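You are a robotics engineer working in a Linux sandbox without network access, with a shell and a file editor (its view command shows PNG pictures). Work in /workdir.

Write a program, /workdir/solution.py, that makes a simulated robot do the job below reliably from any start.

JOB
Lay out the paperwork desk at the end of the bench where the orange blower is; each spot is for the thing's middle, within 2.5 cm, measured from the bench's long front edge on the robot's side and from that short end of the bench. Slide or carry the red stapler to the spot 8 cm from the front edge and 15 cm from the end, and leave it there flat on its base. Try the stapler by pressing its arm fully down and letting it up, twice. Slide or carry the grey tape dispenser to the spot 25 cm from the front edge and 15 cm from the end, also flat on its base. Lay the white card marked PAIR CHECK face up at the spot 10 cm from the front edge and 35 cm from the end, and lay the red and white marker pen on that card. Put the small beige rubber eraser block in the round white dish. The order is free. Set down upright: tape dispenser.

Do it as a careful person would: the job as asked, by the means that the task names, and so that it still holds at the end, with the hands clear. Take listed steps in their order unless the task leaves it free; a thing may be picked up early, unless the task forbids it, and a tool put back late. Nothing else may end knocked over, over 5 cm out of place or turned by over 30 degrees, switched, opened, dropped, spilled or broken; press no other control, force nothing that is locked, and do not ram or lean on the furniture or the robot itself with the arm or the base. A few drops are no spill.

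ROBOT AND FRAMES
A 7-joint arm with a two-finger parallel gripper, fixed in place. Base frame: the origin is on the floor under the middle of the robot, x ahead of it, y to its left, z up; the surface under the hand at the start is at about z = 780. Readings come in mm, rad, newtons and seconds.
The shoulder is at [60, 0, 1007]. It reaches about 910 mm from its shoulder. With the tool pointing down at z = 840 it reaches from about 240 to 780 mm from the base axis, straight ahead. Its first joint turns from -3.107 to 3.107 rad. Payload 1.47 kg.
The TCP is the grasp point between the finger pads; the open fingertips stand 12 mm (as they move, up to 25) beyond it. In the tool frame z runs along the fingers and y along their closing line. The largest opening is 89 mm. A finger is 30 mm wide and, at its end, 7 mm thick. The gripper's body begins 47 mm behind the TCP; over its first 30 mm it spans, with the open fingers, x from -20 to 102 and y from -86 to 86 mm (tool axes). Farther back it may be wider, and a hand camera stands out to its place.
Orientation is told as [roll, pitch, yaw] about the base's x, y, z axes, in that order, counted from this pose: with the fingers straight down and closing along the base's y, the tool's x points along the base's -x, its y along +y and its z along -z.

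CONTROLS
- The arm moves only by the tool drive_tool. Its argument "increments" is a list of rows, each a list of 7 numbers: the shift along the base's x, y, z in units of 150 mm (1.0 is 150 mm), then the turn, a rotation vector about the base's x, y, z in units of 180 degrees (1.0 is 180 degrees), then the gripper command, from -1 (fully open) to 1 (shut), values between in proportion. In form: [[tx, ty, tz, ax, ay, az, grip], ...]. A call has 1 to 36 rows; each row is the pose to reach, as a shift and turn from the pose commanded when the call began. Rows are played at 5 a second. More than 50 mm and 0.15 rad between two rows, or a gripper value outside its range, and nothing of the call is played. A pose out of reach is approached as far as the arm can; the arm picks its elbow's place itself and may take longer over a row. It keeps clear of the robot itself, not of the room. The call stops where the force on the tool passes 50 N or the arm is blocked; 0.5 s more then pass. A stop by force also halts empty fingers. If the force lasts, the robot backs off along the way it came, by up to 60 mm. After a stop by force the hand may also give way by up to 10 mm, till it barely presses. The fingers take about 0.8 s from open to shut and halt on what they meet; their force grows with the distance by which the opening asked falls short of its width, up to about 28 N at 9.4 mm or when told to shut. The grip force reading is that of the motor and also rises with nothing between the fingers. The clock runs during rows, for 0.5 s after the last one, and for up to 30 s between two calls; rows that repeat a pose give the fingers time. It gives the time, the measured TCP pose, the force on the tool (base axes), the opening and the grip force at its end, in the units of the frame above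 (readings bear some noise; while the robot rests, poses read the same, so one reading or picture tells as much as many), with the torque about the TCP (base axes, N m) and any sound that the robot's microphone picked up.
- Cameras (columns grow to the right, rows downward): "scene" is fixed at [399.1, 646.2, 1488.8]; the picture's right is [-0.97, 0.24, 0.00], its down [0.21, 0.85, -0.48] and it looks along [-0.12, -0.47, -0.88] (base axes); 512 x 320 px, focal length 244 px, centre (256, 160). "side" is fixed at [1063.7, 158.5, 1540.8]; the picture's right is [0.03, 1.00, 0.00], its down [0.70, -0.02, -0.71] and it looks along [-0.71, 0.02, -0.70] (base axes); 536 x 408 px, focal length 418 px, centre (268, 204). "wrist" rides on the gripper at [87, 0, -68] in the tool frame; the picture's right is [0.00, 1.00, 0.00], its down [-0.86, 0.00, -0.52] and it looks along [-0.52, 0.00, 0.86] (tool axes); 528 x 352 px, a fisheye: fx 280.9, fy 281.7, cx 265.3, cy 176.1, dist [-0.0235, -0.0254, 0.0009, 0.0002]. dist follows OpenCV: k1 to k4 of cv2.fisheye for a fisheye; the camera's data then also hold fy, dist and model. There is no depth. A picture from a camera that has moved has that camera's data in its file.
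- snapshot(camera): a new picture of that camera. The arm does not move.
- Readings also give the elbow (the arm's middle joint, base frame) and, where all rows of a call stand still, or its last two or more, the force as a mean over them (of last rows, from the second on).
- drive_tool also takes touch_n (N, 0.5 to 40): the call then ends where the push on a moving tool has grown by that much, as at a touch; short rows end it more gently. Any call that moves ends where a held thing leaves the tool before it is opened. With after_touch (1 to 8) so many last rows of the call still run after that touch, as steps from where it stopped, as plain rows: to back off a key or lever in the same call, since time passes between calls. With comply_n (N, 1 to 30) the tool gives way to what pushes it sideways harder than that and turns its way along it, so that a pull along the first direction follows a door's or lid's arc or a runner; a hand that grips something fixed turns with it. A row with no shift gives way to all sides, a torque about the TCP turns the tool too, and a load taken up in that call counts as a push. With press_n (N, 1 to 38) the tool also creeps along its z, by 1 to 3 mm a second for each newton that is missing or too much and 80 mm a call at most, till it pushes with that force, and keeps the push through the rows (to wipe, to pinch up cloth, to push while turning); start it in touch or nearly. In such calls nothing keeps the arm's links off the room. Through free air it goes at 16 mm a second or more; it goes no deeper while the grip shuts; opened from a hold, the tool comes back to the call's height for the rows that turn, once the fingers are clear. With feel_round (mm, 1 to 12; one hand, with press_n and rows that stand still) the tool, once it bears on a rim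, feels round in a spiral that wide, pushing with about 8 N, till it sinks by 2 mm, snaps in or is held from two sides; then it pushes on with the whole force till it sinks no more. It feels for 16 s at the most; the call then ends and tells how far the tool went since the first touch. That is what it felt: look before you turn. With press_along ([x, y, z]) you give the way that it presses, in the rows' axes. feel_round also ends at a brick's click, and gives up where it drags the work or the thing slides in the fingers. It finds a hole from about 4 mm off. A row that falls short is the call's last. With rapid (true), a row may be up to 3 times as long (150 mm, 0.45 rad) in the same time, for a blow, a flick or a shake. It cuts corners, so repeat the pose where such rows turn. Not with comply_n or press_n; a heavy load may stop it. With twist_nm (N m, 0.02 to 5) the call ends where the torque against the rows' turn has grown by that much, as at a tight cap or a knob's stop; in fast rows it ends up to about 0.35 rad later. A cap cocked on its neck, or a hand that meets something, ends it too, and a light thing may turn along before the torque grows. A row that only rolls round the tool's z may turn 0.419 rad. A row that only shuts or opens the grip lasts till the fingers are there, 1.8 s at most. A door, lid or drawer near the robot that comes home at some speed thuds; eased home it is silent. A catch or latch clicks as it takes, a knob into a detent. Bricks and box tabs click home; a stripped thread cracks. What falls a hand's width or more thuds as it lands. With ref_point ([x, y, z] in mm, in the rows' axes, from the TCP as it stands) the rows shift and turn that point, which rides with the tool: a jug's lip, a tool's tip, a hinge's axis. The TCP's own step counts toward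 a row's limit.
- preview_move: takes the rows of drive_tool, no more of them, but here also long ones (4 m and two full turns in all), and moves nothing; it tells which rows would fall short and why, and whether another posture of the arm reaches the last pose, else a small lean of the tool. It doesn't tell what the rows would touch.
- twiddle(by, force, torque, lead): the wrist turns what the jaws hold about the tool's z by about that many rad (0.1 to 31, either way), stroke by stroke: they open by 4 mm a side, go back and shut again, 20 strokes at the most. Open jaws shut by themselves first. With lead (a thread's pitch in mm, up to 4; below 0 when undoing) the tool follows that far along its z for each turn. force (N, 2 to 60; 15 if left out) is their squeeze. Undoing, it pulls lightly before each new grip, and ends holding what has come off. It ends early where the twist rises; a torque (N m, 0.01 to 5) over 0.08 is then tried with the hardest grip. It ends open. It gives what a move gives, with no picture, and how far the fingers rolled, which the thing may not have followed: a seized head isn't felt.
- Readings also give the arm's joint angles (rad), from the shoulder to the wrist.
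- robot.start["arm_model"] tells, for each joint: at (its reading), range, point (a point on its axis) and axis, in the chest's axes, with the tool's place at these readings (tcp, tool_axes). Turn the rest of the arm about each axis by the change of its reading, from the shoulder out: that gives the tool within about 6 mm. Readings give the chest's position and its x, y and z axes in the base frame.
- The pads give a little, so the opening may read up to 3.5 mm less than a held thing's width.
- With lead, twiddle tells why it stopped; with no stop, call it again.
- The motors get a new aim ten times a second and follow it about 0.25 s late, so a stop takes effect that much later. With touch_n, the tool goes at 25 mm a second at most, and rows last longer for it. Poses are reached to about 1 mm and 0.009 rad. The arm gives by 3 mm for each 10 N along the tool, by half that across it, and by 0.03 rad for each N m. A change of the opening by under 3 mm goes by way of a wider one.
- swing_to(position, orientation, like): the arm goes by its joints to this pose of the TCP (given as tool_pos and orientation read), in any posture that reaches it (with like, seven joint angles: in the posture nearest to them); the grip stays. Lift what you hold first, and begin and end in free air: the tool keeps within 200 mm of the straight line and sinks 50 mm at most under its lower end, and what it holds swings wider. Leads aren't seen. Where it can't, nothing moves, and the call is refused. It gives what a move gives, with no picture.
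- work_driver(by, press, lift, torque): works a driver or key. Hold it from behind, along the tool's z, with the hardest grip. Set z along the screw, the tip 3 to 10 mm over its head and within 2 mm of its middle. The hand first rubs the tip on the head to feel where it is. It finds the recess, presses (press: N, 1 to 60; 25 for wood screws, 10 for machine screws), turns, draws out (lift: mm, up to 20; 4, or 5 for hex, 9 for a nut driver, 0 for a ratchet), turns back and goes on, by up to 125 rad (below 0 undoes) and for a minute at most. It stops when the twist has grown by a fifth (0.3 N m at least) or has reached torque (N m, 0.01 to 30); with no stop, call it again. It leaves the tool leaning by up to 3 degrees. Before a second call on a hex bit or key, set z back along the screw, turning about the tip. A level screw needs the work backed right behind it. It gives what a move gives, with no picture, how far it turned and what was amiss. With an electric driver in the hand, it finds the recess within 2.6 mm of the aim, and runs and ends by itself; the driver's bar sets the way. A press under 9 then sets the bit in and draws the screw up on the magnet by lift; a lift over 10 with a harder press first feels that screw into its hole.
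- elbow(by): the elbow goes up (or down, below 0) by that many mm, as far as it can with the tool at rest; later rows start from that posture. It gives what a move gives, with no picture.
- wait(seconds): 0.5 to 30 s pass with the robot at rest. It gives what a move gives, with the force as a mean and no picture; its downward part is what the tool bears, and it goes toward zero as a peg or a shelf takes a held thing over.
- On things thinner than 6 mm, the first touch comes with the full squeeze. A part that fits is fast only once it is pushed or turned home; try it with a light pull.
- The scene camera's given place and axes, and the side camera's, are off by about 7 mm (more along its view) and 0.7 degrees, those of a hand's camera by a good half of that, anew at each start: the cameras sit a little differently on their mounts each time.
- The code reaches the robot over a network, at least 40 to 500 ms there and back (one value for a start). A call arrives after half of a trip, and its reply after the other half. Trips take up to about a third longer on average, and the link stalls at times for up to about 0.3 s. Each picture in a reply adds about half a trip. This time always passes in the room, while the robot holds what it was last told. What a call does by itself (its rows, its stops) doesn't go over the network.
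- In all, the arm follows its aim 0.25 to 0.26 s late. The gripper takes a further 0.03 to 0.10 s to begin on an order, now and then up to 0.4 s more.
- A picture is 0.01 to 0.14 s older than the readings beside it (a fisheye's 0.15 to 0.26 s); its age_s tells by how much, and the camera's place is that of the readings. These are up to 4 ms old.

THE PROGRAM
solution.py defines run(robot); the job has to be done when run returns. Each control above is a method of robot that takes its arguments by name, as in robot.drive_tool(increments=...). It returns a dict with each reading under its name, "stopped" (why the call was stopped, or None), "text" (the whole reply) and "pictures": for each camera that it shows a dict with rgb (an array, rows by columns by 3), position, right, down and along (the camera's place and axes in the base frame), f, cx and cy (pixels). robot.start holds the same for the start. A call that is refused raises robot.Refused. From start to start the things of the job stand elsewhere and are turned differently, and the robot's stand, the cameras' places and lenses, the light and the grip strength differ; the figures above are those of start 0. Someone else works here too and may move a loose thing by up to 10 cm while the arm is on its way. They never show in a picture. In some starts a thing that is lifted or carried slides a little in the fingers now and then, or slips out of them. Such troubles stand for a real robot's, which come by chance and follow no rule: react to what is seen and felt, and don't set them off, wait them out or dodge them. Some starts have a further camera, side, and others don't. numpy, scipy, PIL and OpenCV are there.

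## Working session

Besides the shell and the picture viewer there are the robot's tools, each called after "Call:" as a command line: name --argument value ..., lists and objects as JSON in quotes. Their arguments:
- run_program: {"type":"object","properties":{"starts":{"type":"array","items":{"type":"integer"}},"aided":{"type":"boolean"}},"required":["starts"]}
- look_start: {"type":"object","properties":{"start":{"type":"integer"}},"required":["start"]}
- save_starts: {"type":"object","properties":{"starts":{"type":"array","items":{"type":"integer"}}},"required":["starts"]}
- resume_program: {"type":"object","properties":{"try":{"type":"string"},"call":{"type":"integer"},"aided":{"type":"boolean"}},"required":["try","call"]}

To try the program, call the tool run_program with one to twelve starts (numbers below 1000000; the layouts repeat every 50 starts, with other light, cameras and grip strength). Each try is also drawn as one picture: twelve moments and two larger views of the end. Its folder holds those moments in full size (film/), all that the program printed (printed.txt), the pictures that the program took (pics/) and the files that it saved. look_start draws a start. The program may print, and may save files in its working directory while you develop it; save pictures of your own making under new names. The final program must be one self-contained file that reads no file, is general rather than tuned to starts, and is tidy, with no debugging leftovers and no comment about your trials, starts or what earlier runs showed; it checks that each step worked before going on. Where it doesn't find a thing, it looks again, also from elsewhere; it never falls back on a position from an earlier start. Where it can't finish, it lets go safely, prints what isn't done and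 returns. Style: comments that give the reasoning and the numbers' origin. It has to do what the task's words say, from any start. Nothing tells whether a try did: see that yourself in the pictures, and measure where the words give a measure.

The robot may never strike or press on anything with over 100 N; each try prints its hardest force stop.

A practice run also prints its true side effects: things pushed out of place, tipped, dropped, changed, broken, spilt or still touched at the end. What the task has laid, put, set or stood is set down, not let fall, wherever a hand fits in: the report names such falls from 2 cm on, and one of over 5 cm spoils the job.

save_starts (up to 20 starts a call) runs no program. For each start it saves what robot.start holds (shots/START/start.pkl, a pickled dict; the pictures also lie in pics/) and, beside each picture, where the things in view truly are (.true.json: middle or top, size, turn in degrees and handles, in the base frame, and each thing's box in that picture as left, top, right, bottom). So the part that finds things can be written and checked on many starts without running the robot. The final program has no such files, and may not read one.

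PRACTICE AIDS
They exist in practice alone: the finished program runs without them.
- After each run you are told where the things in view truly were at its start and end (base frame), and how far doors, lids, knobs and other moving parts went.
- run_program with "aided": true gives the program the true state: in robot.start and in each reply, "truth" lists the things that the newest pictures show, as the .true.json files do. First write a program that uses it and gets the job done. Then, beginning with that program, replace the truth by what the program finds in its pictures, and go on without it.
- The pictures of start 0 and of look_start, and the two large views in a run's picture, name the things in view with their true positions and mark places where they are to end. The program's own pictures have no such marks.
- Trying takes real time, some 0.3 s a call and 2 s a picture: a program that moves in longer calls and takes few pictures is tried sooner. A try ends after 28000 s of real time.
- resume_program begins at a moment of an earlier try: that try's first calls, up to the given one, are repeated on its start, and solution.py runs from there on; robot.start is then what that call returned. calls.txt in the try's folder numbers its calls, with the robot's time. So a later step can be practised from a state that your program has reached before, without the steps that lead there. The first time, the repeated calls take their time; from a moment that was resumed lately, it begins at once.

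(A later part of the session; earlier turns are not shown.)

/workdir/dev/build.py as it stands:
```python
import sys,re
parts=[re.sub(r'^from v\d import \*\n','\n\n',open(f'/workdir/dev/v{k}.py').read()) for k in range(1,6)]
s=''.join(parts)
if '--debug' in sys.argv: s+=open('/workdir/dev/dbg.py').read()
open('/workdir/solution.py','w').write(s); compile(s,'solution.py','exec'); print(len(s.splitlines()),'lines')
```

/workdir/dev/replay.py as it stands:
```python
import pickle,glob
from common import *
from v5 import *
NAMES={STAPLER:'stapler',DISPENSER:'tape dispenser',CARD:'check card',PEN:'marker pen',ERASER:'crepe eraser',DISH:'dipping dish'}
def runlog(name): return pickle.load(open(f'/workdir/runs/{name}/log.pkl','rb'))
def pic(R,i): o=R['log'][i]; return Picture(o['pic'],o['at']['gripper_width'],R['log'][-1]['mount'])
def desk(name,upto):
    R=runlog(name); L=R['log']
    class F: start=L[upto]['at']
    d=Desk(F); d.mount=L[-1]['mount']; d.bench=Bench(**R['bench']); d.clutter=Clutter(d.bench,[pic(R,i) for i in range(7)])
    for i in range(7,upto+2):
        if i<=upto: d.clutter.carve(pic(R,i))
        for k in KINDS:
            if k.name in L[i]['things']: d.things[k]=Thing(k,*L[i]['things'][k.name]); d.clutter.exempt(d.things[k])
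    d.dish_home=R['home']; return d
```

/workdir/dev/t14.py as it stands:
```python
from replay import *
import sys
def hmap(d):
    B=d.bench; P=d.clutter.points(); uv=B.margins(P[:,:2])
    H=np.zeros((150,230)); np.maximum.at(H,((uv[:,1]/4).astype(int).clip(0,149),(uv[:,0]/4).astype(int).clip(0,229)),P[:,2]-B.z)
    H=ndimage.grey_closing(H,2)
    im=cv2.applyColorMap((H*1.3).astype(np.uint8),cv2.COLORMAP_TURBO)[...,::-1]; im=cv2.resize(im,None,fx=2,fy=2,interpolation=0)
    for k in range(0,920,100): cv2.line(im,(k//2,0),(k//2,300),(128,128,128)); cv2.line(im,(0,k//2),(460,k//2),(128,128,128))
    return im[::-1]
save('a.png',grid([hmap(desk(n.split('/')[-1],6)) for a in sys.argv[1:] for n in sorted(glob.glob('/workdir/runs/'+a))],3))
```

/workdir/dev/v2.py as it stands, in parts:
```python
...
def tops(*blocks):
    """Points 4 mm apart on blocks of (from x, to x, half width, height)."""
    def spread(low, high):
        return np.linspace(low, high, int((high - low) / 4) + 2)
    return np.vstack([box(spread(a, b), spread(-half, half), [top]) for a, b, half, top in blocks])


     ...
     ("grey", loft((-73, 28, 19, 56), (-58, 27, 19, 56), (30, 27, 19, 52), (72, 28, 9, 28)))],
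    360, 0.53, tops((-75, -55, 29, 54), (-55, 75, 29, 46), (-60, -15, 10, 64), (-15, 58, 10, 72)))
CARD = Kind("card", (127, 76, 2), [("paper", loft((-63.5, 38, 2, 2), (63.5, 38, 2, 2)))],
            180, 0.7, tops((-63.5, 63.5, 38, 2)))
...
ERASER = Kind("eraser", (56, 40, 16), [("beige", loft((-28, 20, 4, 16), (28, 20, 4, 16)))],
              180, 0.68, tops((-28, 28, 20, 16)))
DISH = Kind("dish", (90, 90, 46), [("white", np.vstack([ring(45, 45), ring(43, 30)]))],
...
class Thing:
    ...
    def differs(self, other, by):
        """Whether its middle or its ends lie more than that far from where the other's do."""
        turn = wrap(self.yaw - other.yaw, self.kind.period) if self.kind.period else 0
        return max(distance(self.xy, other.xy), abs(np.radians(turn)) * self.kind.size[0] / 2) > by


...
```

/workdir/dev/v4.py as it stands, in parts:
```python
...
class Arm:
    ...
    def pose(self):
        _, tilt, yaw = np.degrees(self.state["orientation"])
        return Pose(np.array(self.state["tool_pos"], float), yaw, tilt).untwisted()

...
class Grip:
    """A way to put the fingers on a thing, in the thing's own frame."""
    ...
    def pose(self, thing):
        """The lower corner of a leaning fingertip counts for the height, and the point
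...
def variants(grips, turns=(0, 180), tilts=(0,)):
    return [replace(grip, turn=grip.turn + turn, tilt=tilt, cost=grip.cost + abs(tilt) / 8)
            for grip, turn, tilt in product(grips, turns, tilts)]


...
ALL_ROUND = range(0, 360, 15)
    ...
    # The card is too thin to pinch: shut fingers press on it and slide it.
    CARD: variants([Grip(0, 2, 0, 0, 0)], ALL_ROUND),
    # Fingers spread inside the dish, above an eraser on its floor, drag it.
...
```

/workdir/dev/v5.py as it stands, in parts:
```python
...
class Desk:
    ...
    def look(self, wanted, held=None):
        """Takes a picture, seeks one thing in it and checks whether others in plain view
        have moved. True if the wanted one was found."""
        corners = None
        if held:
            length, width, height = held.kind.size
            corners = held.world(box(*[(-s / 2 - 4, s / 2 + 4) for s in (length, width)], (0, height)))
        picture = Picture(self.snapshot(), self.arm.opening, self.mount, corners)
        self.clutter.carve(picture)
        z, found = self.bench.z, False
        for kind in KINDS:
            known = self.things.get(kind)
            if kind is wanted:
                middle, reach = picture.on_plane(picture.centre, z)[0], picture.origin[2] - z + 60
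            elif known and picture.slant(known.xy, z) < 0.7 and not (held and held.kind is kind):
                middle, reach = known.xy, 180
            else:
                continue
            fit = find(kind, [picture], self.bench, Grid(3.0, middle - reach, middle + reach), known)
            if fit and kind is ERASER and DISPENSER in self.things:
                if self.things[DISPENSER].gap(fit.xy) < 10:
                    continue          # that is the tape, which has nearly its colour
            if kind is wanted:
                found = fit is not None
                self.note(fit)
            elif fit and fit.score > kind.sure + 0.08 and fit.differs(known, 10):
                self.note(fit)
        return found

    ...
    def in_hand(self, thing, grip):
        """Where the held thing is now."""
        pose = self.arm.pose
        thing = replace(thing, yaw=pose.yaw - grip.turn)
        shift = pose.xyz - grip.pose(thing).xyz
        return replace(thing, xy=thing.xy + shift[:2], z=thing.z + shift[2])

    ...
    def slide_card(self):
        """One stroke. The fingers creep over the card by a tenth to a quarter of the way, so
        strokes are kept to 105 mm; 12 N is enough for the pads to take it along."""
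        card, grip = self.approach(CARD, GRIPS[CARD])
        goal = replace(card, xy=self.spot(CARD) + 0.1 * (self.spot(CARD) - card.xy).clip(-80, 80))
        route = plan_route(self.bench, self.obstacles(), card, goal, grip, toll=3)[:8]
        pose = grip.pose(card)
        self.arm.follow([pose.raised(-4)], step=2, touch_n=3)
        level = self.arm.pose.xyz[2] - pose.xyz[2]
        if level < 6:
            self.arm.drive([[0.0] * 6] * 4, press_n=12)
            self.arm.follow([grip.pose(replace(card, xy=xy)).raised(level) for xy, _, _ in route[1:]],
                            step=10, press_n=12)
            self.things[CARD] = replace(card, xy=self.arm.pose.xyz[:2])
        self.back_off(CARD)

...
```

View /workdir/view/a.png

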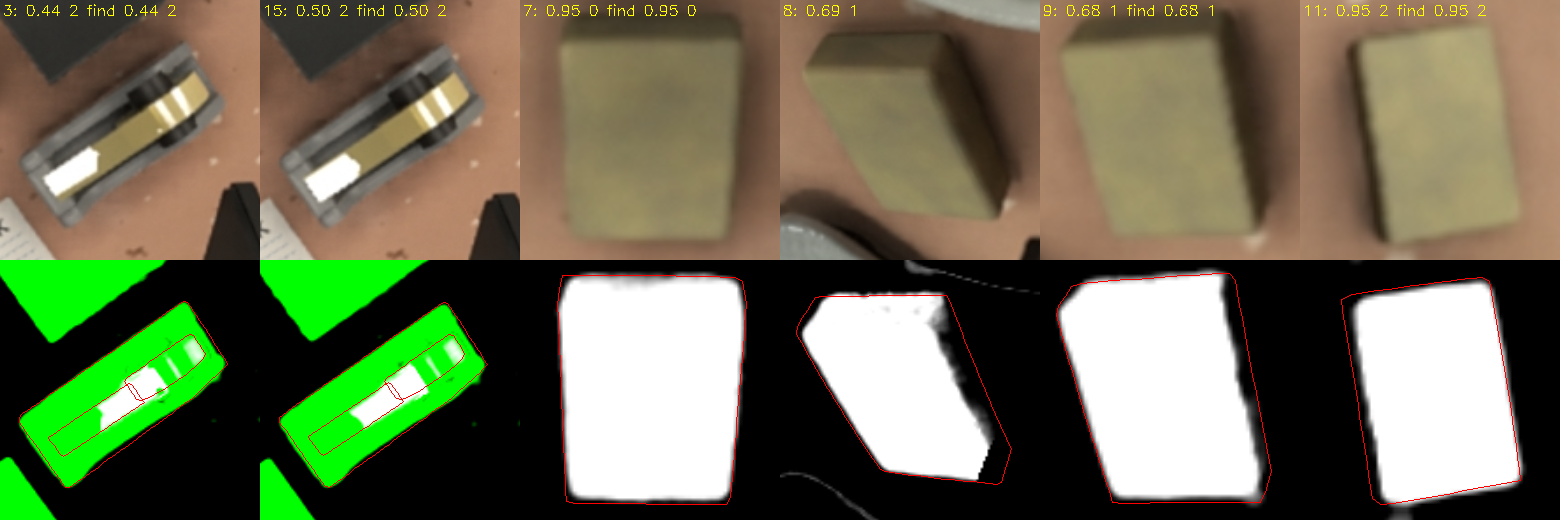

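```bash
cd /workdir/runs; sed -n 33,101p 014_start71/dbg.txt | cut -c1-150 | grep -v " r3 "; sed -n 14,34p 014_start22/dbg.txt | cut -c1-140
```

```text
    fit[10] eraser [50, 244] yaw150 s0.68 err [-6.3  2.6] 0 z16
about to stand the tape dispenser on its spot
   arrange ([156, 246], -105, 'dish', [56, 245], 'home', [56, 245], 'gap', 13)
      #34 t90 drive r29 uv[713, 127] h161.2 rpy[0, 0, 134] w88.4 F[0.22, -0.15, 0.02] j3 0.4   
    fit[11] tape dispenser [688, 127] yaw-45 s0.80 err [ 0.1 -0.8] -0 z36
      #37 t95 drive r4 uv[716, 126] h159.3 rpy[0, 0, 135] w33.4 F[0.18, 0.01, 0.03] j3 0.4   
      #38 t98 drive r12 uv[715, 127] h111.4 rpy[0, 0, 135] w33.4 F[0.15, -0.01, -0.16] j3 0.4 {'touch_n': 2.5}  
    fit[12] tape dispenser [689, 127] yaw-45 s0.76 err [ 1.2 -1.5] 0 z36
   approach ('tape dispenser', 'x=28 tips=57 width=19 opening=34 cost=6 turn=-540 tilt=0 y=0 firm=0', 'clear', 13.5)
      #40 t101 drive r12 uv[716, 126] h81.7 rpy[0, 0, 135] w33.4 F[0.02, -0.16, -0.08] j3 0.3 {'touch_n': 2.5}  
   free_place ('tape dispenser', [770, 164])
      #42 t106 drive r10 uv[799, 164] h91.9 rpy[0, 0, 135] w18.8 F[0.47, 0.18, -5.99] j3 0.3   
      #44 t110 drive r14 uv[798, 166] h81.7 rpy[0, 0, 135] w18.8 F[0.07, -1.02, -0.29] j3 0.3 {'touch_n': 8.1}  
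      #46 t114 drive r6 uv[796, 164] h156.4 rpy[0, 0, 135] w26.8 F[0.07, 0.43, 0.22] j3 0.3   
    fit[13] tape dispenser [769, 166] yaw-45 s0.76 err [ 0.  -0.9] -0 z36
about to stand the tape dispenser on its spot
   arrange ([156, 246], -105, 'dish', [56, 245], 'home', [56, 245], 'gap', 13)
      #49 t119 drive r5 uv[769, 166] h159.7 rpy[0, 0, 135] w88.8 F[0.18, -0.1, -0.16] j3 0.3   
    fit[14] tape dispenser [769, 166] yaw-45 s0.78 err [-0.  -0.8] -0 z36
      #52 t122 drive r4 uv[768, 166] h160.2 rpy[0, 0, 135] w72.0 F[0.09, -0.06, -0.06] j3 0.3   
      #53 t126 drive r13 uv[770, 166] h108.7 rpy[0, 0, 135] w72.0 F[0.07, 0.03, -0.01] j3 0.3 {'touch_n': 2.5}  
    fit[15] tape dispenser [769, 166] yaw-45 s0.71 err [ 0.4 -1. ] -0 z36
   approach ('tape dispenser', 'x=0 tips=12 width=58 opening=72 cost=0 turn=-540 tilt=0 y=0 firm=1', 'clear', 17.0)
      #55 t132 drive r28 uv[768, 166] h34.2 rpy[0, 0, 135] w72.0 F[-0.29, -0.03, -0.2] j3 0.3 {'touch_n': 2.5}  
      #57 t142 drive r36 uv[393, 157] h44.8 rpy[0, 0, 135] w58.1 F[-0.25, 0.07, -6.0] j3 0.5   
      #58 t150 drive r36 uv[208, 156] h45.9 rpy[0, 0, -150] w58.1 F[0.01, 0.04, -5.9] j3 0.9   
      #59 t154 drive r19 uv[156, 247] h44.8 rpy[0, 0, -105] w58.1 F[-0.07, 0.43, -6.03] j3 0.8   
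      #61 t159 drive r14 uv[156, 246] h34.2 rpy[0, 0, -105] w58.1 F[0.8, -0.1, -6.1] j3 0.8 {'touch_n': 8.1} TOUCH 
      #63 t162 drive r8 uv[155, 246] h160.4 rpy[1, 0, -105] w65.6 F[-0.34, -0.01, -0.14] j3 0.9   
    fit[16] tape dispenser [156, 247] yaw75 s0.73 err [0.3 1.4] 0 z36
about to stand the stapler on its spot
   arrange ([150, 80], -45, 'dish', [56, 245], 'home', [56, 245], 'gap', 102)
      #66 t173 drive r36 uv[549, 111] h158.2 rpy[0, 0, 166] w88.6 F[-0.04, -0.06, -0.02] j3 0.5   
      #67 t177 drive r15 uv[693, 64] h160.0 rpy[0, 0, 134] w88.6 F[0.36, -0.15, -0.21] j3 0.4   
    fit[17] stapler [690, 63] yaw-45 s0.97 err [-0.1 -0. ] -0 z16
      #70 t180 drive r4 uv[690, 62] h160.6 rpy[0, 0, 135] w49.5 F[-0.13, -0.1, -0.2] j3 0.4   
      #71 t184 drive r15 uv[690, 62] h95.7 rpy[0, 0, 135] w49.5 F[0.14, -0.35, -0.26] j3 0.4 {'touch_n': 2.5}  
    fit[18] stapler [690, 63] yaw-45 s0.97 err [-0.7  0.4] -0 z16
   approach ('stapler', 'x=0 tips=5 width=36 opening=50 cost=0 turn=-540 tilt=0 y=0 firm=1', 'clear', 99.0)
      #73 t190 drive r25 uv[690, 63] h30.5 rpy[0, 0, 135] w49.5 F[-0.25, -0.1, -0.14] j3 0.3 {'touch_n': 2.5}  
      #75 t200 drive r36 uv[331, 63] h42.9 rpy[0, 0, 135] w36.8 F[-0.05, 0.31, -1.71] j3 0.8   
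      #76 t204 drive r18 uv[148, 80] h39.8 rpy[0, 0, 135] w36.8 F[-0.19, 0.11, -2.55] j3 1.2   
      #78 t208 drive r14 uv[151, 80] h29.9 rpy[0, 0, 135] w36.8 F[-0.3, 0.0, -2.4] j3 1.2 {'touch_n': 4.1} TOUCH 
      #80 t212 drive r8 uv[150, 81] h159.7 rpy[0, 0, 135] w44.0 F[-0.13, -0.24, 0.01] j3 0.9   
    fit[19] stapler [151, 80] yaw-45 s0.99 err [-0.8  0. ] -0 z16
about to press the stapler twice
      #83 t219 drive r23 uv[112, 79] h160.1 rpy[0, 0, -135] w89.0 F[-0.12, 0.02, -0.1] j3 0.7   
    fit[20] stapler [152, 80] yaw-46 s1.00 err [-0.  -1.1] -1 z16
      #86 t223 drive r4 uv[112, 80] h160.2 rpy[0, 0, -135] w0.0 F[0.01, 0.11, -0.22] j3 0.7   
      #87 t227 drive r15 uv[111, 81] h95.5 rpy[0, 0, -136] w0.0 F[0.02, 0.18, 0.13] j3 0.8 {'touch_n': 2.5}  
    fit[21] stapler [169, 134] yaw-26 s1.00 err [ 0.8 -1.8] -1 z16
      #89 t229 drive r5 uv[111, 82] h160.4 rpy[0, 0, -136] w0.0 F[-0.1, -0.39, 0.4] j3 0.7   
    fit[6] card [457, 171] yaw135 s0.98 err [-0.8 -0.7] -0 z1
    fit[6] marker pen [315, 200] yaw-58 s0.88 err [-0.9  0.6] -1 z9
about to put the eraser in the dish
      #17 t42 drive r23 uv[117, 302] h159.7 rpy[0, -12, 17] w88.8 F[0.15, 0.23, -0.44] j3 0.3   
    fit[7] eraser [132, 330] yaw16 s0.95 err [-0.3 -0. ] 0 z8
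      #19 t45 drive r3 uv[117, 302] h159.7 rpy[0, -12, 17] w56.0 F[0.11, -0.07, 0.15] j3 0.3   
      #20 t47 drive r4 uv[118, 303] h160.4 rpy[0, -12, 17] w56.0 F[0.24, 0.25, 0.12] j3 0.3   
      #21 t52 drive r23 uv[128, 323] h57.1 rpy[0, -12, 16] w56.0 F[0.18, 0.04, 0.07] j3 0.3 {'touch_n': 2.5}  
      #22 t54 drive r3 uv[128, 321] h58.2 rpy[0, -12, 17] w56.0 F[0.17, -0.01, -0.07] j3 0.3 {'touch_n': 2.5}  
    NOT FOUND[8] eraser
      #24 t57 drive r7 uv[117, 302] h159.4 rpy[0, -12, 17] w56.0 F[-0.2, -0.43, 0.49] j3 0.4   
      #25 t58 drive r4 uv[117, 304] h160.7 rpy[0, -12, 16] w56.0 F[0.01, -0.2, 0.0] j3 0.4   
      #26 t60 drive r3 uv[117, 304] h160.7 rpy[0, -12, 16] w88.7 F[-0.08, -0.03, 0.02] j3 0.4   
    NOT FOUND[9] eraser
      #28 t69 drive r36 uv[164, 302] h198.0 rpy[0, 30, -84] w88.7 F[0.48, 0.4, 0.03] j3 0.3   
    NOT FOUND[10] eraser
      #30 t75 drive r23 uv[106, 298] h197.6 rpy[0, 30, -173] w88.7 F[0.21, 0.09, -0.24] j3 0.3   
    fit[11] eraser [215, 288] yaw17 s0.95 err [-0.2 -2.2] 1 z8
      #32 t79 drive r13 uv[214, 288] h170.2 rpy[0, 0, -164] w88.7 F[0.19, -0.16, -0.09] j3 0.3   
    fit[12] eraser [214, 288] yaw16 s0.92 err [-0.3 -1.3] 0 z8
      #34 t81 drive r3 uv[214, 288] h168.9 rpy[0, 0, -164] w56.0 F[-0.01, 0.08, -0.01] j3 0.3   
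```

```bash
cd /workdir/dev; python - <<'E'
s=open('v2.py').read()
s=s.replace("360, 0.53, tops((-75, -55","360, 0.35, tops((-75, -55").replace("180, 0.68, tops((-28","180, 0.56, tops((-28")
open('v2.py','w').write(s)
s=open('v4.py').read()
s=s.replace("    CARD: variants([Grip(0, 2, 0, 0, 0)], ALL_ROUND),","""    CARD: variants([Grip(x, 2, 0, 0, abs(x) / 8 + abs(y) / 6, y=y)
                    for x in (0, -30, 30) for y in (0, -20, 20)], ALL_ROUND, (0, 12)),""")
open('v4.py','w').write(s)
s=open('v5.py').read()
s=s.replace("elif fit and fit.score > kind.sure + 0.08 and fit.differs(known, 10):","elif fit and fit.score > max(kind.sure + 0.1, 0.6) and fit.differs(known, 10):")
s=s.replace("self.things[CARD] = replace(card, xy=self.arm.pose.xyz[:2])","self.things[CARD] = replace(card, xy=self.in_hand(card, grip).xy)")
open('v5.py','w').write(s)
E
python build.py --debug
```

```text
1604 lines
```

Call:
run_program --starts '[67,65,101,124,112,57,154,176]' --aided true

```text
start 67: the program ran to its end; ended at 430 s after 194 calls; force stops 0; side effects: none; picture: runs/015_start67/film.png
truly, at the start (base frame, mm): stapler middle [455.0, 115.0, 796.0], turned -45.0 degrees; bench end top [360.0, 375.0, 780.0], turned -45.0 degrees; stapler arm middle [456.0, 114.0, 821.0], turned to -0.0 degrees (shut 0.0, open 9.0); tape dispenser middle [750.0, 64.0, 816.0], turned -45.0 degrees; check card middle [611.0, 159.0, 781.0], turned -45.0 degrees; marker pen middle [484.0, 354.0, 789.0], turned 143.0 degrees; crepe eraser middle [481.0, 509.0, 788.0], turned -45.0 degrees; dip dish top [379.0, 554.0, 788.0], turned 23.0 degrees; dipping dish middle [379.0, 554.0, 803.0], turned 23.0 degrees; heat dial middle [461.0, 653.0, 840.0], turned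 to -45.0 degrees (shut -45.0, open 45.0)
truly, at the end (base frame, mm): stapler middle [233.0, 376.0, 796.0], turned -45.0 degrees; bench end top [360.0, 375.0, 780.0], turned -45.0 degrees; stapler arm middle [234.0, 375.0, 821.0], turned to -0.0 degrees (shut 0.0, open 9.0); tape dispenser middle [350.0, 492.0, 816.0], turned -45.0 degrees; check card middle [392.0, 250.0, 781.0], turned -48.0 degrees; marker pen middle [392.0, 250.0, 791.0], turned 132.0 degrees; crepe eraser middle [382.0, 583.0, 796.0], turned -90.0 degrees; dip dish top [381.0, 583.0, 788.0], turned 23.0 degrees; dipping dish middle [381.0, 583.0, 803.0], turned 23.0 degrees; heat dial middle [461.0, 653.0, 840.0], turned to -45.0 degrees (shut -45.0, open 45.0); blower switch middle [516.0, 601.0, 836.0], turned to -12.0 degrees (shut -12.0, open 12.0); blower head middle [550.0, 691.0, 945.0], turned to -0.0 degrees (shut -30.0, open 25.0); hot-air blower middle [527.0, 668.0, 872.0], turned -45.0 degrees; parcel scale middle [611.0, 449.0, 789.0], turned -45.0 degrees; parcel scale tare button middle [590.0, 350.0, 799.0], slid to -0.0 (shut 0.0, open 2.0); hot-air blower cord middle [721.0, 668.0, 790.0]
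truly, parts that move: stapler arm turns from 0 (shut) to 9 (open) degrees: -0 at the start, -0 to 9 on the way, -0 at the end; heat dial turns from -45 (shut) to 45 (open) degrees: -45 at the start, -45 to -45 on the way, -45 at the end; parcel scale tare button slides from 0 (shut) to 2 (open) mm: -0 at the start, -0 to -0 on the way, -0 at the end; silver left shoe ankle chain turns from -70 (shut) to 70 (open) degrees: 0 at the start, 0 to 0 on the way, 0 at the end; silver right shoe ankle chain turns from -70 (shut) to 70 (open) degrees: 0 at the start, 0 to 0 on the way, 0 at the end; blower head turns from -30 (shut) to 25 (open) degrees: -0 at the start, -0 to -0 on the way, -0 at the end; blower switch turns from -12 (shut) to 12 (open) degrees: -12 at the start, -12 to -12 on the way, -12 at the end; top drawer slides from 0 (shut) to 315 (open) mm: 0 at the start, 0 to 0 on the way, 0 at the end
erase erase NF[12]dish tape tape stapl stapl card card card pen <the desk is laid out> | STOPs 0
off: [1, 4, 4] pen 0 eraser 1 dish 29
cpu 28 pictures 48

start 65: the program ran to its end; ended at 386 s after 168 calls; force stops 0; side effects: none; picture: runs/015_start65/film.png
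truly, at the start (base frame, mm): stapler middle [509.0, 3.0, 796.0], turned -45.0 degrees; bench end top [325.0, 339.0, 780.0], turned -45.0 degrees; stapler arm middle [510.0, 2.0, 821.0], turned to -0.0 degrees (shut 0.0, open 9.0); tape dispenser middle [547.0, 77.0, 816.0], turned -45.0 degrees; check card middle [621.0, 126.0, 781.0], turned -45.0 degrees; marker pen middle [470.0, 303.0, 789.0], turned 148.0 degrees; crepe eraser middle [282.0, 511.0, 788.0], turned -53.0 degrees; dip dish top [325.0, 594.0, 788.0], turned -45.0 degrees; dipping dish middle [325.0, 594.0, 803.0], turned -45.0 degrees; heat dial middle [426.0, 617.0, 840.0], turned to -45.0 degrees (shut -45.0, open 45.0); blower switch middle [480.0, 565.0, 836.0], turned to -12.0 degrees (shut -12.0, open 12.0); blower head middle [514.0, 656.0, 945.0], turned to -0.0 degrees (shut -30.0, open 25.0); hot-air blower middle [491.0, 633.0, 872.0], turned -45.0 degrees; parcel scale tare button middle [554.0, 314.0, 799.0], slid to -0.0 (shut 0.0, open 2.0); parcel scale middle [576.0, 414.0, 789.0], turned -45.0 degrees
truly, at the end (base frame, mm): stapler middle [198.0, 339.0, 796.0], turned -45.0 degrees; bench end top [325.0, 339.0, 780.0], turned -45.0 degrees; stapler arm middle [199.0, 338.0, 821.0], turned to -0.0 degrees (shut 0.0, open 9.0); tape dispenser middle [317.0, 462.0, 816.0], turned -45.0 degrees; check card middle [356.0, 214.0, 781.0], turned -48.0 degrees; marker pen middle [354.0, 216.0, 791.0], turned 132.0 degrees; crepe eraser middle [326.0, 593.0, 796.0], turned 165.0 degrees; dip dish top [325.0, 594.0, 788.0], turned -45.0 degrees; dipping dish middle [325.0, 594.0, 803.0], turned -45.0 degrees; heat dial middle [426.0, 617.0, 840.0], turned to -45.0 degrees (shut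 -45.0, open 45.0); blower head middle [514.0, 656.0, 945.0], turned to -0.0 degrees (shut -30.0, open 25.0); blower switch middle [480.0, 565.0, 836.0], turned to -12.0 degrees (shut -12.0, open 12.0); hot-air blower middle [491.0, 633.0, 872.0], turned -45.0 degrees; parcel scale middle [576.0, 414.0, 789.0], turned -45.0 degrees; parcel scale tare button middle [554.0, 314.0, 799.0], slid to -0.0 (shut 0.0, open 2.0); hot-air blower cord middle [686.0, 632.0, 790.0]
truly, parts that move: stapler arm turns from 0 (shut) to 9 (open) degrees: -0 at the start, -0 to 9 on the way, -0 at the end; heat dial turns from -45 (shut) to 45 (open) degrees: -45 at the start, -45 to -45 on the way, -45 at the end; blower switch turns from -12 (shut) to 12 (open) degrees: -12 at the start, -12 to -12 on the way, -12 at the end; blower head turns from -30 (shut) to 25 (open) degrees: -0 at the start, -0 to -0 on the way, -0 at the end; parcel scale tare button slides from 0 (shut) to 2 (open) mm: -0 at the start, -0 to -0 on the way, -0 at the end; silver left shoe ankle chain turns from -70 (shut) to 70 (open) degrees: 0 at the start, 0 to 0 on the way, 0 at the end; silver right shoe ankle chain turns from -70 (shut) to 70 (open) degrees: 0 at the start, 0 to 0 on the way, 0 at the end; top drawer slides from 0 (shut) to 315 (open) mm: 0 at the start, 0 to 0 on the way, 0 at the end
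erase tape stapl stapl card card card card pen <the desk is laid out> | STOPs 0
off: [0, 3, 4] pen 3 eraser 1 dish 0
cpu 26 pictures 42

start 101: the program ran to its end; ended at 338 s after 161 calls; force stops 0; side effects: none; picture: runs/015_start101/film.png
truly, at the start (base frame, mm): stapler middle [613.0, 152.0, 796.0], turned -45.0 degrees; bench end top [325.0, 339.0, 780.0], turned -45.0 degrees; stapler arm middle [614.0, 151.0, 821.0], turned to -0.0 degrees (shut 0.0, open 9.0); tape dispenser middle [657.0, 19.0, 816.0], turned -45.0 degrees; check card middle [523.0, 156.0, 781.0], turned -45.0 degrees; marker pen middle [459.0, 291.0, 789.0], turned 122.0 degrees; crepe eraser middle [386.0, 438.0, 788.0], turned 1.0 degrees; dip dish top [291.0, 513.0, 788.0], turned 88.0 degrees; short end of the ankle strap middle [629.0, 234.0, 866.0]; parcel scale tare button middle [554.0, 314.0, 799.0], slid to -0.0 (shut 0.0, open 2.0); ankle strap middle [679.0, 237.0, 843.0]; ankle strap middle [740.0, 170.0, 841.0]; silver right shoe ankle chain middle [721.0, 224.0, 827.0], turned to 0.0 degrees (shut -70.0, open 70.0); left party shoe middle [705.0, 302.0, 834.0], turned -41.0 degrees; right party shoe middle [775.0, 231.0, 834.0], turned -48.0 degrees; parcel scale middle [576.0, 414.0, 789.0], turned -45.0 degrees
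truly, at the end (base frame, mm): stapler middle [202.0, 338.0, 796.0], turned -44.0 degrees; bench end top [325.0, 339.0, 780.0], turned -45.0 degrees; stapler arm middle [203.0, 337.0, 821.0], turned to -0.0 degrees (shut 0.0, open 9.0); tape dispenser middle [316.0, 454.0, 816.0], turned -15.0 degrees; check card middle [355.0, 215.0, 781.0], turned -54.0 degrees; marker pen middle [355.0, 216.0, 791.0], turned 126.0 degrees; crepe eraser middle [292.0, 551.0, 796.0], turned 0.0 degrees; dip dish top [291.0, 550.0, 788.0], turned 88.0 degrees; dipping dish middle [291.0, 550.0, 803.0], turned 88.0 degrees; heat dial middle [426.0, 617.0, 840.0], turned to -45.0 degrees (shut -45.0, open 45.0); blower switch middle [480.0, 565.0, 836.0], turned to -12.0 degrees (shut -12.0, open 12.0); blower head middle [514.0, 656.0, 945.0], turned to -0.0 degrees (shut -30.0, open 25.0); hot-air blower middle [491.0, 633.0, 872.0], turned -45.0 degrees; parcel scale middle [576.0, 414.0, 789.0], turned -45.0 degrees; parcel scale tare button middle [554.0, 314.0, 799.0], slid to -0.0 (shut 0.0, open 2.0)
truly, parts that move: stapler arm turns from 0 (shut) to 9 (open) degrees: -0 at the start, -0 to 9 on the way, -0 at the end; parcel scale tare button slides from 0 (shut) to 2 (open) mm: -0 at the start, -0 to -0 on the way, -0 at the end; silver right shoe ankle chain turns from -70 (shut) to 70 (open) degrees: 0 at the start, 0 to 0 on the way, 0 at the end; heat dial turns from -45 (shut) to 45 (open) degrees: -45 at the start, -45 to -45 on the way, -45 at the end; blower switch turns from -12 (shut) to 12 (open) degrees: -12 at the start, -12 to -12 on the way, -12 at the end; blower head turns from -30 (shut) to 25 (open) degrees: -0 at the start, -0 to -0 on the way, -0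 at the end; silver left shoe ankle chain turns from -70 (shut) to 70 (open) degrees: 0 at the start, 0 to 0 on the way, 0 at the end; top drawer slides from 0 (shut) to 315 (open) mm: 0 at the start, 0 to 0 on the way, 0 at the end
erase tape stapl stapl card card card pen <the desk is laid out> | STOPs 0
off: [4, 6, 4] pen 1 eraser 1 dish 37
cpu 25 pictures 42

start 124: the program ran to its end; ended at 488 s after 194 calls; force stops 0; side effects: none; picture: runs/015_start124/film.png
truly, at the start (base frame, mm): stapler middle [646.0, 66.0, 796.0], turned -45.0 degrees; bench end top [325.0, 340.0, 780.0], turned -45.0 degrees; stapler arm middle [647.0, 65.0, 821.0], turned to -0.0 degrees (shut 0.0, open 9.0); tape dispenser middle [635.0, -31.0, 816.0], turned -45.0 degrees; check card middle [523.0, 156.0, 781.0], turned -45.0 degrees; marker pen middle [425.0, 278.0, 789.0], turned -43.0 degrees; crepe eraser middle [330.0, 284.0, 788.0], turned -38.0 degrees; dip dish top [281.0, 523.0, 788.0], turned 38.0 degrees; short end of the ankle strap middle [629.0, 235.0, 866.0]; short end of the ankle strap middle [693.0, 173.0, 866.0]; ankle strap middle [678.0, 238.0, 843.0]; ankle strap middle [740.0, 170.0, 841.0]; silver left shoe ankle chain middle [698.0, 248.0, 827.0], turned to 0.0 degrees (shut -70.0, open 70.0); parcel scale tare button middle [554.0, 314.0, 799.0], slid to -0.0 (shut 0.0, open 2.0); silver right shoe ankle chain middle [721.0, 224.0, 827.0], turned to 0.0 degrees (shut -70.0, open 70.0); left party shoe middle [705.0, 302.0, 834.0], turned -41.0 degrees
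truly, at the end (base frame, mm): stapler middle [198.0, 343.0, 796.0], turned -46.0 degrees; bench end top [325.0, 340.0, 780.0], turned -45.0 degrees; stapler arm middle [199.0, 342.0, 821.0], turned to -0.0 degrees (shut 0.0, open 9.0); tape dispenser middle [318.0, 461.0, 816.0], turned -5.0 degrees; check card middle [356.0, 214.0, 781.0], turned -48.0 degrees; marker pen middle [355.0, 212.0, 791.0], turned -48.0 degrees; crepe eraser middle [272.0, 551.0, 796.0], turned -45.0 degrees; dip dish top [273.0, 550.0, 788.0], turned 38.0 degrees; dipping dish middle [273.0, 550.0, 803.0], turned 38.0 degrees; heat dial middle [426.0, 617.0, 840.0], turned to -45.0 degrees (shut -45.0, open 45.0); blower switch middle [480.0, 566.0, 836.0], turned to -12.0 degrees (shut -12.0, open 12.0); blower head middle [514.0, 656.0, 945.0], turned to -0.0 degrees (shut -30.0, open 25.0); hot-air blower middle [491.0, 633.0, 872.0], turned -45.0 degrees; parcel scale middle [576.0, 414.0, 789.0], turned -45.0 degrees; parcel scale tare button middle [554.0, 314.0, 799.0], slid to -0.0 (shut 0.0, open 2.0)
truly, parts that move: stapler arm turns from 0 (shut) to 9 (open) degrees: -0 at the start, -0 to 9 on the way, -0 at the end; silver left shoe ankle chain turns from -70 (shut) to 70 (open) degrees: 0 at the start, 0 to 0 on the way, 0 at the end; parcel scale tare button slides from 0 (shut) to 2 (open) mm: -0 at the start, -0 to -0 on the way, -0 at the end; silver right shoe ankle chain turns from -70 (shut) to 70 (open) degrees: 0 at the start, 0 to 0 on the way, 0 at the end; heat dial turns from -45 (shut) to 45 (open) degrees: -45 at the start, -45 to -45 on the way, -45 at the end; blower switch turns from -12 (shut) to 12 (open) degrees: -12 at the start, -12 to -12 on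 the way, -12 at the end; blower head turns from -30 (shut) to 25 (open) degrees: -0 at the start, -0 to -0 on the way, -0 at the end
erase tape tape stapl stapl card card card pen <the desk is laid out> | STOPs 0
off: [3, 1, 3] pen 2 eraser 1 dish 28
cpu 26 pictures 45

start 112: the program ran to its end; ended at 538 s after 259 calls; force stops 0; side effects: none; picture: runs/015_start112/film.png
truly, at the start (base frame, mm): stapler middle [655.0, 9.0, 796.0], turned -45.0 degrees; bench end top [396.0, 340.0, 780.0], turned -45.0 degrees; stapler arm middle [656.0, 8.0, 821.0], turned to -0.0 degrees (shut 0.0, open 9.0); tape dispenser middle [723.0, 70.0, 816.0], turned -45.0 degrees; check card middle [546.0, 187.0, 781.0], turned -45.0 degrees; marker pen middle [453.0, 384.0, 789.0], turned -135.0 degrees; crepe eraser middle [462.0, 296.0, 788.0], turned -17.0 degrees; dip dish top [430.0, 543.0, 788.0], turned 52.0 degrees; short end of the ankle strap middle [700.0, 235.0, 866.0]
truly, at the end (base frame, mm): stapler middle [269.0, 341.0, 796.0], turned -45.0 degrees; bench end top [396.0, 340.0, 780.0], turned -45.0 degrees; stapler arm middle [270.0, 340.0, 821.0], turned to -0.0 degrees (shut 0.0, open 9.0); tape dispenser middle [388.0, 455.0, 816.0], turned -56.0 degrees; check card middle [428.0, 214.0, 781.0], turned -45.0 degrees; marker pen middle [428.0, 214.0, 791.0], turned 134.0 degrees; crepe eraser middle [430.0, 542.0, 796.0], turned 1.0 degrees; dip dish top [430.0, 543.0, 788.0], turned 52.0 degrees; dipping dish middle [430.0, 543.0, 803.0], turned 52.0 degrees; heat dial middle [497.0, 618.0, 840.0], turned to -45.0 degrees (shut -45.0, open 45.0); blower switch middle [551.0, 566.0, 836.0], turned to -12.0 degrees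 (shut -12.0, open 12.0); blower head middle [585.0, 656.0, 945.0], turned to -0.0 degrees (shut -30.0, open 25.0); hot-air blower middle [562.0, 633.0, 872.0], turned -45.0 degrees; parcel scale middle [647.0, 414.0, 789.0], turned -45.0 degrees; parcel scale tare button middle [625.0, 314.0, 799.0], slid to -0.0 (shut 0.0, open 2.0); hot-air blower cord middle [757.0, 633.0, 790.0]
truly, parts that move: stapler arm turns from 0 (shut) to 9 (open) degrees: -0 at the start, -0 to 9 on the way, -0 at the end; heat dial turns from -45 (shut) to 45 (open) degrees: -45 at the start, -45 to -45 on the way, -45 at the end; parcel scale tare button slides from 0 (shut) to 2 (open) mm: -0 at the start, -0 to -0 on the way, -0 at the end; silver right shoe ankle chain turns from -70 (shut) to 70 (open) degrees: 0 at the start, 0 to 0 on the way, 0 at the end; silver left shoe ankle chain turns from -70 (shut) to 70 (open) degrees: 0 at the start, 0 to 0 on the way, 0 at the end; blower head turns from -30 (shut) to 25 (open) degrees: -0 at the start, -0 to -0 on the way, -0 at the end; blower switch turns from -12 (shut) to 12 (open) degrees: -12 at the start, -12 to -12 on the way, -12 at the end; top drawer slides from 0 (shut) to 315 (open) mm: 0 at the start, 0 to 0 on the way, 0 at the end
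erase tape tape tape tape tape tape stapl stapl card card pen tape tape <the desk is laid out> | STOPs 0
off: [1, 5, 4] pen 0 eraser 1 dish 0
cpu 51 pictures 65

start 57: the program ran to its end; ended at 324 s after 148 calls; force stops 0; side effects: none; picture: runs/015_start57/film.png
truly, at the start (base frame, mm): stapler middle [483.0, 59.0, 796.0], turned -45.0 degrees; bench end top [325.0, 410.0, 780.0], turned -45.0 degrees; stapler arm middle [484.0, 58.0, 821.0], turned to -0.0 degrees (shut 0.0, open 9.0); tape dispenser middle [656.0, 27.0, 816.0], turned -45.0 degrees; check card middle [469.0, 265.0, 781.0], turned -45.0 degrees; marker pen middle [445.0, 375.0, 789.0], turned -45.0 degrees; crepe eraser middle [347.0, 514.0, 788.0], turned 174.0 degrees; dip dish top [306.0, 643.0, 788.0], turned 3.0 degrees; parcel scale tare button middle [554.0, 385.0, 799.0], slid to -0.0 (shut 0.0, open 2.0); short end of the ankle strap middle [629.0, 305.0, 866.0]; parcel scale middle [576.0, 485.0, 789.0], turned -45.0 degrees; dipping dish middle [306.0, 643.0, 803.0], turned 3.0 degrees; ankle strap middle [678.0, 308.0, 843.0]; short end of the ankle strap middle [692.0, 244.0, 866.0]; blower switch middle [480.0, 636.0, 836.0], turned to -12.0 degrees (shut -12.0, open 12.0)
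truly, at the end (base frame, mm): stapler middle [198.0, 412.0, 796.0], turned -45.0 degrees; bench end top [325.0, 410.0, 780.0], turned -45.0 degrees; stapler arm middle [199.0, 411.0, 821.0], turned to -0.0 degrees (shut 0.0, open 9.0); tape dispenser middle [317.0, 532.0, 816.0], turned -35.0 degrees; check card middle [355.0, 285.0, 781.0], turned -45.0 degrees; marker pen middle [355.0, 285.0, 791.0], turned -45.0 degrees; crepe eraser middle [304.0, 644.0, 796.0], turned -120.0 degrees; dip dish top [305.0, 644.0, 788.0], turned 3.0 degrees; dipping dish middle [305.0, 644.0, 803.0], turned 3.0 degrees; heat dial middle [426.0, 688.0, 840.0], turned to -45.0 degrees (shut -45.0, open 45.0); blower switch middle [480.0, 636.0, 836.0], turned to -12.0 degrees (shut -12.0, open 12.0); blower head middle [514.0, 727.0, 945.0], turned to -0.0 degrees (shut -30.0, open 25.0); hot-air blower middle [491.0, 704.0, 872.0], turned -45.0 degrees; parcel scale middle [576.0, 485.0, 789.0], turned -45.0 degrees; parcel scale tare button middle [554.0, 385.0, 799.0], slid to -0.0 (shut 0.0, open 2.0)
truly, parts that move: stapler arm turns from 0 (shut) to 9 (open) degrees: -0 at the start, -0 to 9 on the way, -0 at the end; parcel scale tare button slides from 0 (shut) to 2 (open) mm: -0 at the start, -0 to -0 on the way, -0 at the end; blower switch turns from -12 (shut) to 12 (open) degrees: -12 at the start, -12 to -12 on the way, -12 at the end; heat dial turns from -45 (shut) to 45 (open) degrees: -45 at the start, -45 to -45 on the way, -45 at the end; silver left shoe ankle chain turns from -70 (shut) to 70 (open) degrees: 0 at the start, 0 to 0 on the way, 0 at the end; silver right shoe ankle chain turns from -70 (shut) to 70 (open) degrees: 0 at the start, 0 to 0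 on the way, 0 at the end; blower head turns from -30 (shut) to 25 (open) degrees: -0 at the start, -0 to -0 on the way, -0 at the end; top drawer slides from 0 (shut) to 315 (open) mm: 0 at the start, 0 to 0 on the way, 0 at the end
erase NF[9]dish tape stapl stapl card card pen <the desk is laid out> | STOPs 0
off: [2, 2, 3] pen 0 eraser 1 dish 1
cpu 24 pictures 38

start 154: the program ran to its end; ended at 440 s after 176 calls; force stops 0; side effects: none; picture: runs/015_start154/film.png
truly, at the start (base frame, mm): stapler middle [543.0, -89.0, 796.0], turned -45.0 degrees; bench end top [325.0, 340.0, 780.0], turned -45.0 degrees; stapler arm middle [544.0, -90.0, 821.0], turned to -0.0 degrees (shut 0.0, open 9.0); tape dispenser middle [636.0, -12.0, 816.0], turned -45.0 degrees; check card middle [523.0, 156.0, 781.0], turned -45.0 degrees; marker pen middle [421.0, 329.0, 789.0], turned 103.0 degrees; crepe eraser middle [256.0, 537.0, 788.0], turned -151.0 degrees; dip dish top [374.0, 506.0, 788.0], turned -178.0 degrees; short end of the ankle strap middle [629.0, 235.0, 866.0]; short end of the ankle strap middle [693.0, 173.0, 866.0]
truly, at the end (base frame, mm): stapler middle [197.0, 341.0, 796.0], turned -45.0 degrees; bench end top [325.0, 340.0, 780.0], turned -45.0 degrees; stapler arm middle [198.0, 340.0, 821.0], turned to -0.0 degrees (shut 0.0, open 9.0); tape dispenser middle [316.0, 455.0, 816.0], turned -44.0 degrees; check card middle [356.0, 214.0, 781.0], turned -45.0 degrees; marker pen middle [357.0, 217.0, 791.0], turned 135.0 degrees; crepe eraser middle [409.0, 486.0, 796.0], turned 164.0 degrees; dip dish top [408.0, 486.0, 788.0], turned -179.0 degrees; dipping dish middle [408.0, 486.0, 803.0], turned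 -179.0 degrees; blower switch middle [480.0, 566.0, 836.0], turned to -12.0 degrees (shut -12.0, open 12.0); heat dial middle [426.0, 617.0, 840.0], turned to -45.0 degrees (shut -45.0, open 45.0); blower head middle [514.0, 656.0, 945.0], turned to -0.0 degrees (shut -30.0, open 25.0); hot-air blower middle [491.0, 633.0, 872.0], turned -45.0 degrees; parcel scale middle [576.0, 414.0, 789.0], turned -45.0 degrees; parcel scale tare button middle [554.0, 314.0, 799.0], slid to -0.0 (shut 0.0, open 2.0); short end of the ankle strap middle [629.0, 235.0, 866.0]
truly, parts that move: stapler arm turns from 0 (shut) to 9 (open) degrees: -0 at the start, -0 to 9 on the way, -0 at the end; heat dial turns from -45 (shut) to 45 (open) degrees: -45 at the start, -45 to -45 on the way, -45 at the end; blower switch turns from -12 (shut) to 12 (open) degrees: -12 at the start, -12 to -12 on the way, -12 at the end; blower head turns from -30 (shut) to 25 (open) degrees: -0 at the start, -0 to -0 on the way, -0 at the end; parcel scale tare button slides from 0 (shut) to 2 (open) mm: -0 at the start, -0 to -0 on the way, -0 at the end; silver left shoe ankle chain turns from -70 (shut) to 70 (open) degrees: 0 at the start, 0 to 0 on the way, 0 at the end; silver right shoe ankle chain turns from -70 (shut) to 70 (open) degrees: 0 at the start, 0 to 0 on the way, 0 at the end; top drawer slides from 0 (shut) to 315 (open) mm: 0 at the start, 0 to 0 on the way, 0 at the end
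erase NF[9]dish tape stapl stapl card card card pen <the desk is laid out> | STOPs 0
off: [1, 6, 3] pen 3 eraser 1 dish 39
cpu 26 pictures 43

start 176: the program ran to its end; ended at 386 s after 166 calls; force stops 0; side effects: none; picture: runs/015_start176/film.png
truly, at the start (base frame, mm): stapler middle [660.0, 115.0, 796.0], turned -45.0 degrees; bench end top [325.0, 340.0, 780.0], turned -45.0 degrees; stapler arm middle [661.0, 114.0, 821.0], turned to -0.0 degrees (shut 0.0, open 9.0); tape dispenser middle [653.0, -41.0, 816.0], turned -45.0 degrees; check card middle [486.0, 166.0, 781.0], turned -45.0 degrees; marker pen middle [445.0, 304.0, 789.0], turned -45.0 degrees; crepe eraser middle [335.0, 395.0, 788.0], turned 30.0 degrees; dip dish top [258.0, 523.0, 788.0], turned 82.0 degrees; short end of the ankle strap middle [629.0, 235.0, 866.0]; parcel scale tare button middle [554.0, 314.0, 799.0], slid to -0.0 (shut 0.0, open 2.0); short end of the ankle strap middle [693.0, 173.0, 866.0]; ankle strap middle [678.0, 238.0, 843.0]; silver left shoe ankle chain middle [698.0, 248.0, 827.0], turned to 0.0 degrees (shut -70.0, open 70.0); left party shoe middle [705.0, 302.0, 834.0], turned -41.0 degrees; parcel scale middle [576.0, 414.0, 789.0], turned -45.0 degrees; silver right shoe ankle chain middle [721.0, 224.0, 827.0], turned to 0.0 degrees (shut -70.0, open 70.0)
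truly, at the end (base frame, mm): stapler middle [662.0, 114.0, 796.0], turned -45.0 degrees; bench end top [325.0, 340.0, 780.0], turned -45.0 degrees; stapler arm middle [663.0, 113.0, 821.0], turned to -0.0 degrees (shut 0.0, open 9.0); tape dispenser middle [329.0, 453.0, 816.0], turned 75.0 degrees; check card middle [355.0, 215.0, 781.0], turned -44.0 degrees; marker pen middle [355.0, 214.0, 791.0], turned -44.0 degrees; crepe eraser middle [258.0, 522.0, 796.0], turned 30.0 degrees; dip dish top [258.0, 523.0, 788.0], turned 82.0 degrees; dipping dish middle [258.0, 523.0, 803.0], turned 82.0 degrees; heat dial middle [426.0, 617.0, 840.0], turned to -45.0 degrees (shut -45.0, open 45.0); blower switch middle [480.0, 566.0, 836.0], turned to -12.0 degrees (shut -12.0, open 12.0); blower head middle [514.0, 656.0, 945.0], turned to -0.0 degrees (shut -30.0, open 25.0); hot-air blower middle [491.0, 633.0, 872.0], turned -45.0 degrees; parcel scale middle [576.0, 414.0, 789.0], turned -45.0 degrees; parcel scale tare button middle [554.0, 314.0, 799.0], slid to -0.0 (shut 0.0, open 2.0)
truly, parts that move: stapler arm turns from 0 (shut) to 9 (open) degrees: -0 at the start, -0 to 9 on the way, -0 at the end; parcel scale tare button slides from 0 (shut) to 2 (open) mm: -0 at the start, -0 to -0 on the way, -0 at the end; silver left shoe ankle chain turns from -70 (shut) to 70 (open) degrees: 0 at the start, 0 to 0 on the way, 0 at the end; silver right shoe ankle chain turns from -70 (shut) to 70 (open) degrees: 0 at the start, 0 to 0 on the way, 0 at the end; heat dial turns from -45 (shut) to 45 (open) degrees: -45 at the start, -45 to -45 on the way, -45 at the end; blower switch turns from -12 (shut) to 12 (open) degrees: -12 at the start, -12 to -12 on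 the way, -12 at the end; blower head turns from -30 (shut) to 25 (open) degrees: -0 at the start, -0 to -0 on the way, -0 at the end
erase tape stapl <there is no room for the hand at the stapler> stapl NF[16]stap NF[18]stap card card pen stapl <there is no room for the hand at the stapler> stapl <there is no room for the hand at the stapler> <not done: stand the stapler on its spot> | STOPs 0
off: [516, 13, 3] pen 1 eraser 1 dish 0
cpu 32 pictures 50
```

```bash
cd /workdir/runs; grep -E "approach|free_place|about|arrange" 015_start112/dbg.txt | cut -c1-150 | sed -n 3,28p; echo; grep -E "approach|free_place|about|arrange" 015_start124/dbg.txt | cut -c1-150 | sed -n 3,12p; echo; grep -h approach 015*/dbg.txt | awk -F"'clear', " '$2+0<4' | cut -c1-140; cd ../dev; python t14.py '015_start1[017]*' ; cp ../view/a.png ../view/b.png; python t15.py 015_start176 stapler 14 15 16 18
```

```text
about to stand the tape dispenser on its spot
   arrange ([154, 244], -55, 'dish', [122, 338], 'home', [122, 338], 'gap', 13)
   approach ('tape dispenser', 'x=28 tips=57 width=19 opening=34 cost=8 turn=-540 tilt=12 y=0 firm=0', 'clear', 6.7)
   free_place ('tape dispenser', [664, 210])
about to stand the tape dispenser on its spot
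   arrange ([154, 244], -55, 'dish', [122, 338], 'home', [122, 338], 'gap', 13)
   approach ('tape dispenser', 'x=28 tips=57 width=19 opening=34 cost=8 turn=-540 tilt=12 y=0 firm=0', 'clear', 6.5)
   free_place ('tape dispenser', [665, 211])
about to stand the tape dispenser on its spot
   arrange ([154, 244], -55, 'dish', [122, 338], 'home', [122, 338], 'gap', 13)
   approach ('tape dispenser', 'x=28 tips=57 width=19 opening=34 cost=8 turn=-540 tilt=12 y=0 firm=0', 'clear', 5.8)
   free_place ('tape dispenser', [666, 211])
about to stand the tape dispenser on its spot
   arrange ([154, 244], -55, 'dish', [122, 338], 'home', [122, 338], 'gap', 13)
   approach ('tape dispenser', 'x=28 tips=57 width=19 opening=34 cost=8 turn=-540 tilt=12 y=0 firm=0', 'clear', 5.0)
   free_place ('tape dispenser', [650, 208])
about to stand the tape dispenser on its spot
   arrange ([154, 244], -55, 'dish', [122, 338], 'home', [122, 338], 'gap', 13)
   approach ('tape dispenser', 'x=28 tips=57 width=19 opening=34 cost=8 turn=-540 tilt=12 y=0 firm=0', 'clear', 7.5)
   free_place ('tape dispenser', [649, 209])
about to stand the tape dispenser on its spot
   arrange ([154, 244], -55, 'dish', [122, 338], 'home', [122, 338], 'gap', 13)
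   approach ('tape dispenser', 'x=28 tips=57 width=19 opening=34 cost=8 turn=-540 tilt=12 y=0 firm=0', 'clear', 6.8)
   free_place ('tape dispenser', [651, 210])
about to stand the stapler on its spot
   arrange ([150, 80], -45, 'dish', [122, 338], 'home', [122, 338], 'gap', 194)

about to stand the tape dispenser on its spot
   arrange ([150, 250], -5, 'dish', [54, 282], 'home', [80, 267], 'gap', 12)
   approach ('dish', 'x=0 tips=29 width=52 opening=30 cost=0 turn=-45 tilt=0 y=0 firm=1', 'clear', 39.8)
   approach ('tape dispenser', 'x=0 tips=12 width=58 opening=72 cost=0 turn=-540 tilt=0 y=0 firm=1', 'clear', 6.2)
   free_place ('tape dispenser', [178, 243])
about to stand the tape dispenser on its spot
   arrange ([150, 250], -5, 'dish', [55, 282], 'home', [80, 267], 'gap', 11)
   approach ('tape dispenser', 'x=0 tips=12 width=58 opening=72 cost=0 turn=-540 tilt=0 y=0 firm=1', 'clear', 28.8)
about to stand the stapler on its spot
   arrange ([150, 80], -45, 'dish', [55, 282], 'home', [80, 267], 'gap', 139)

   approach ('dish', 'x=0 tips=29 width=52 opening=30 cost=1 turn=-180 tilt=8 y=0 firm=1', 'clear', 1.5)
```

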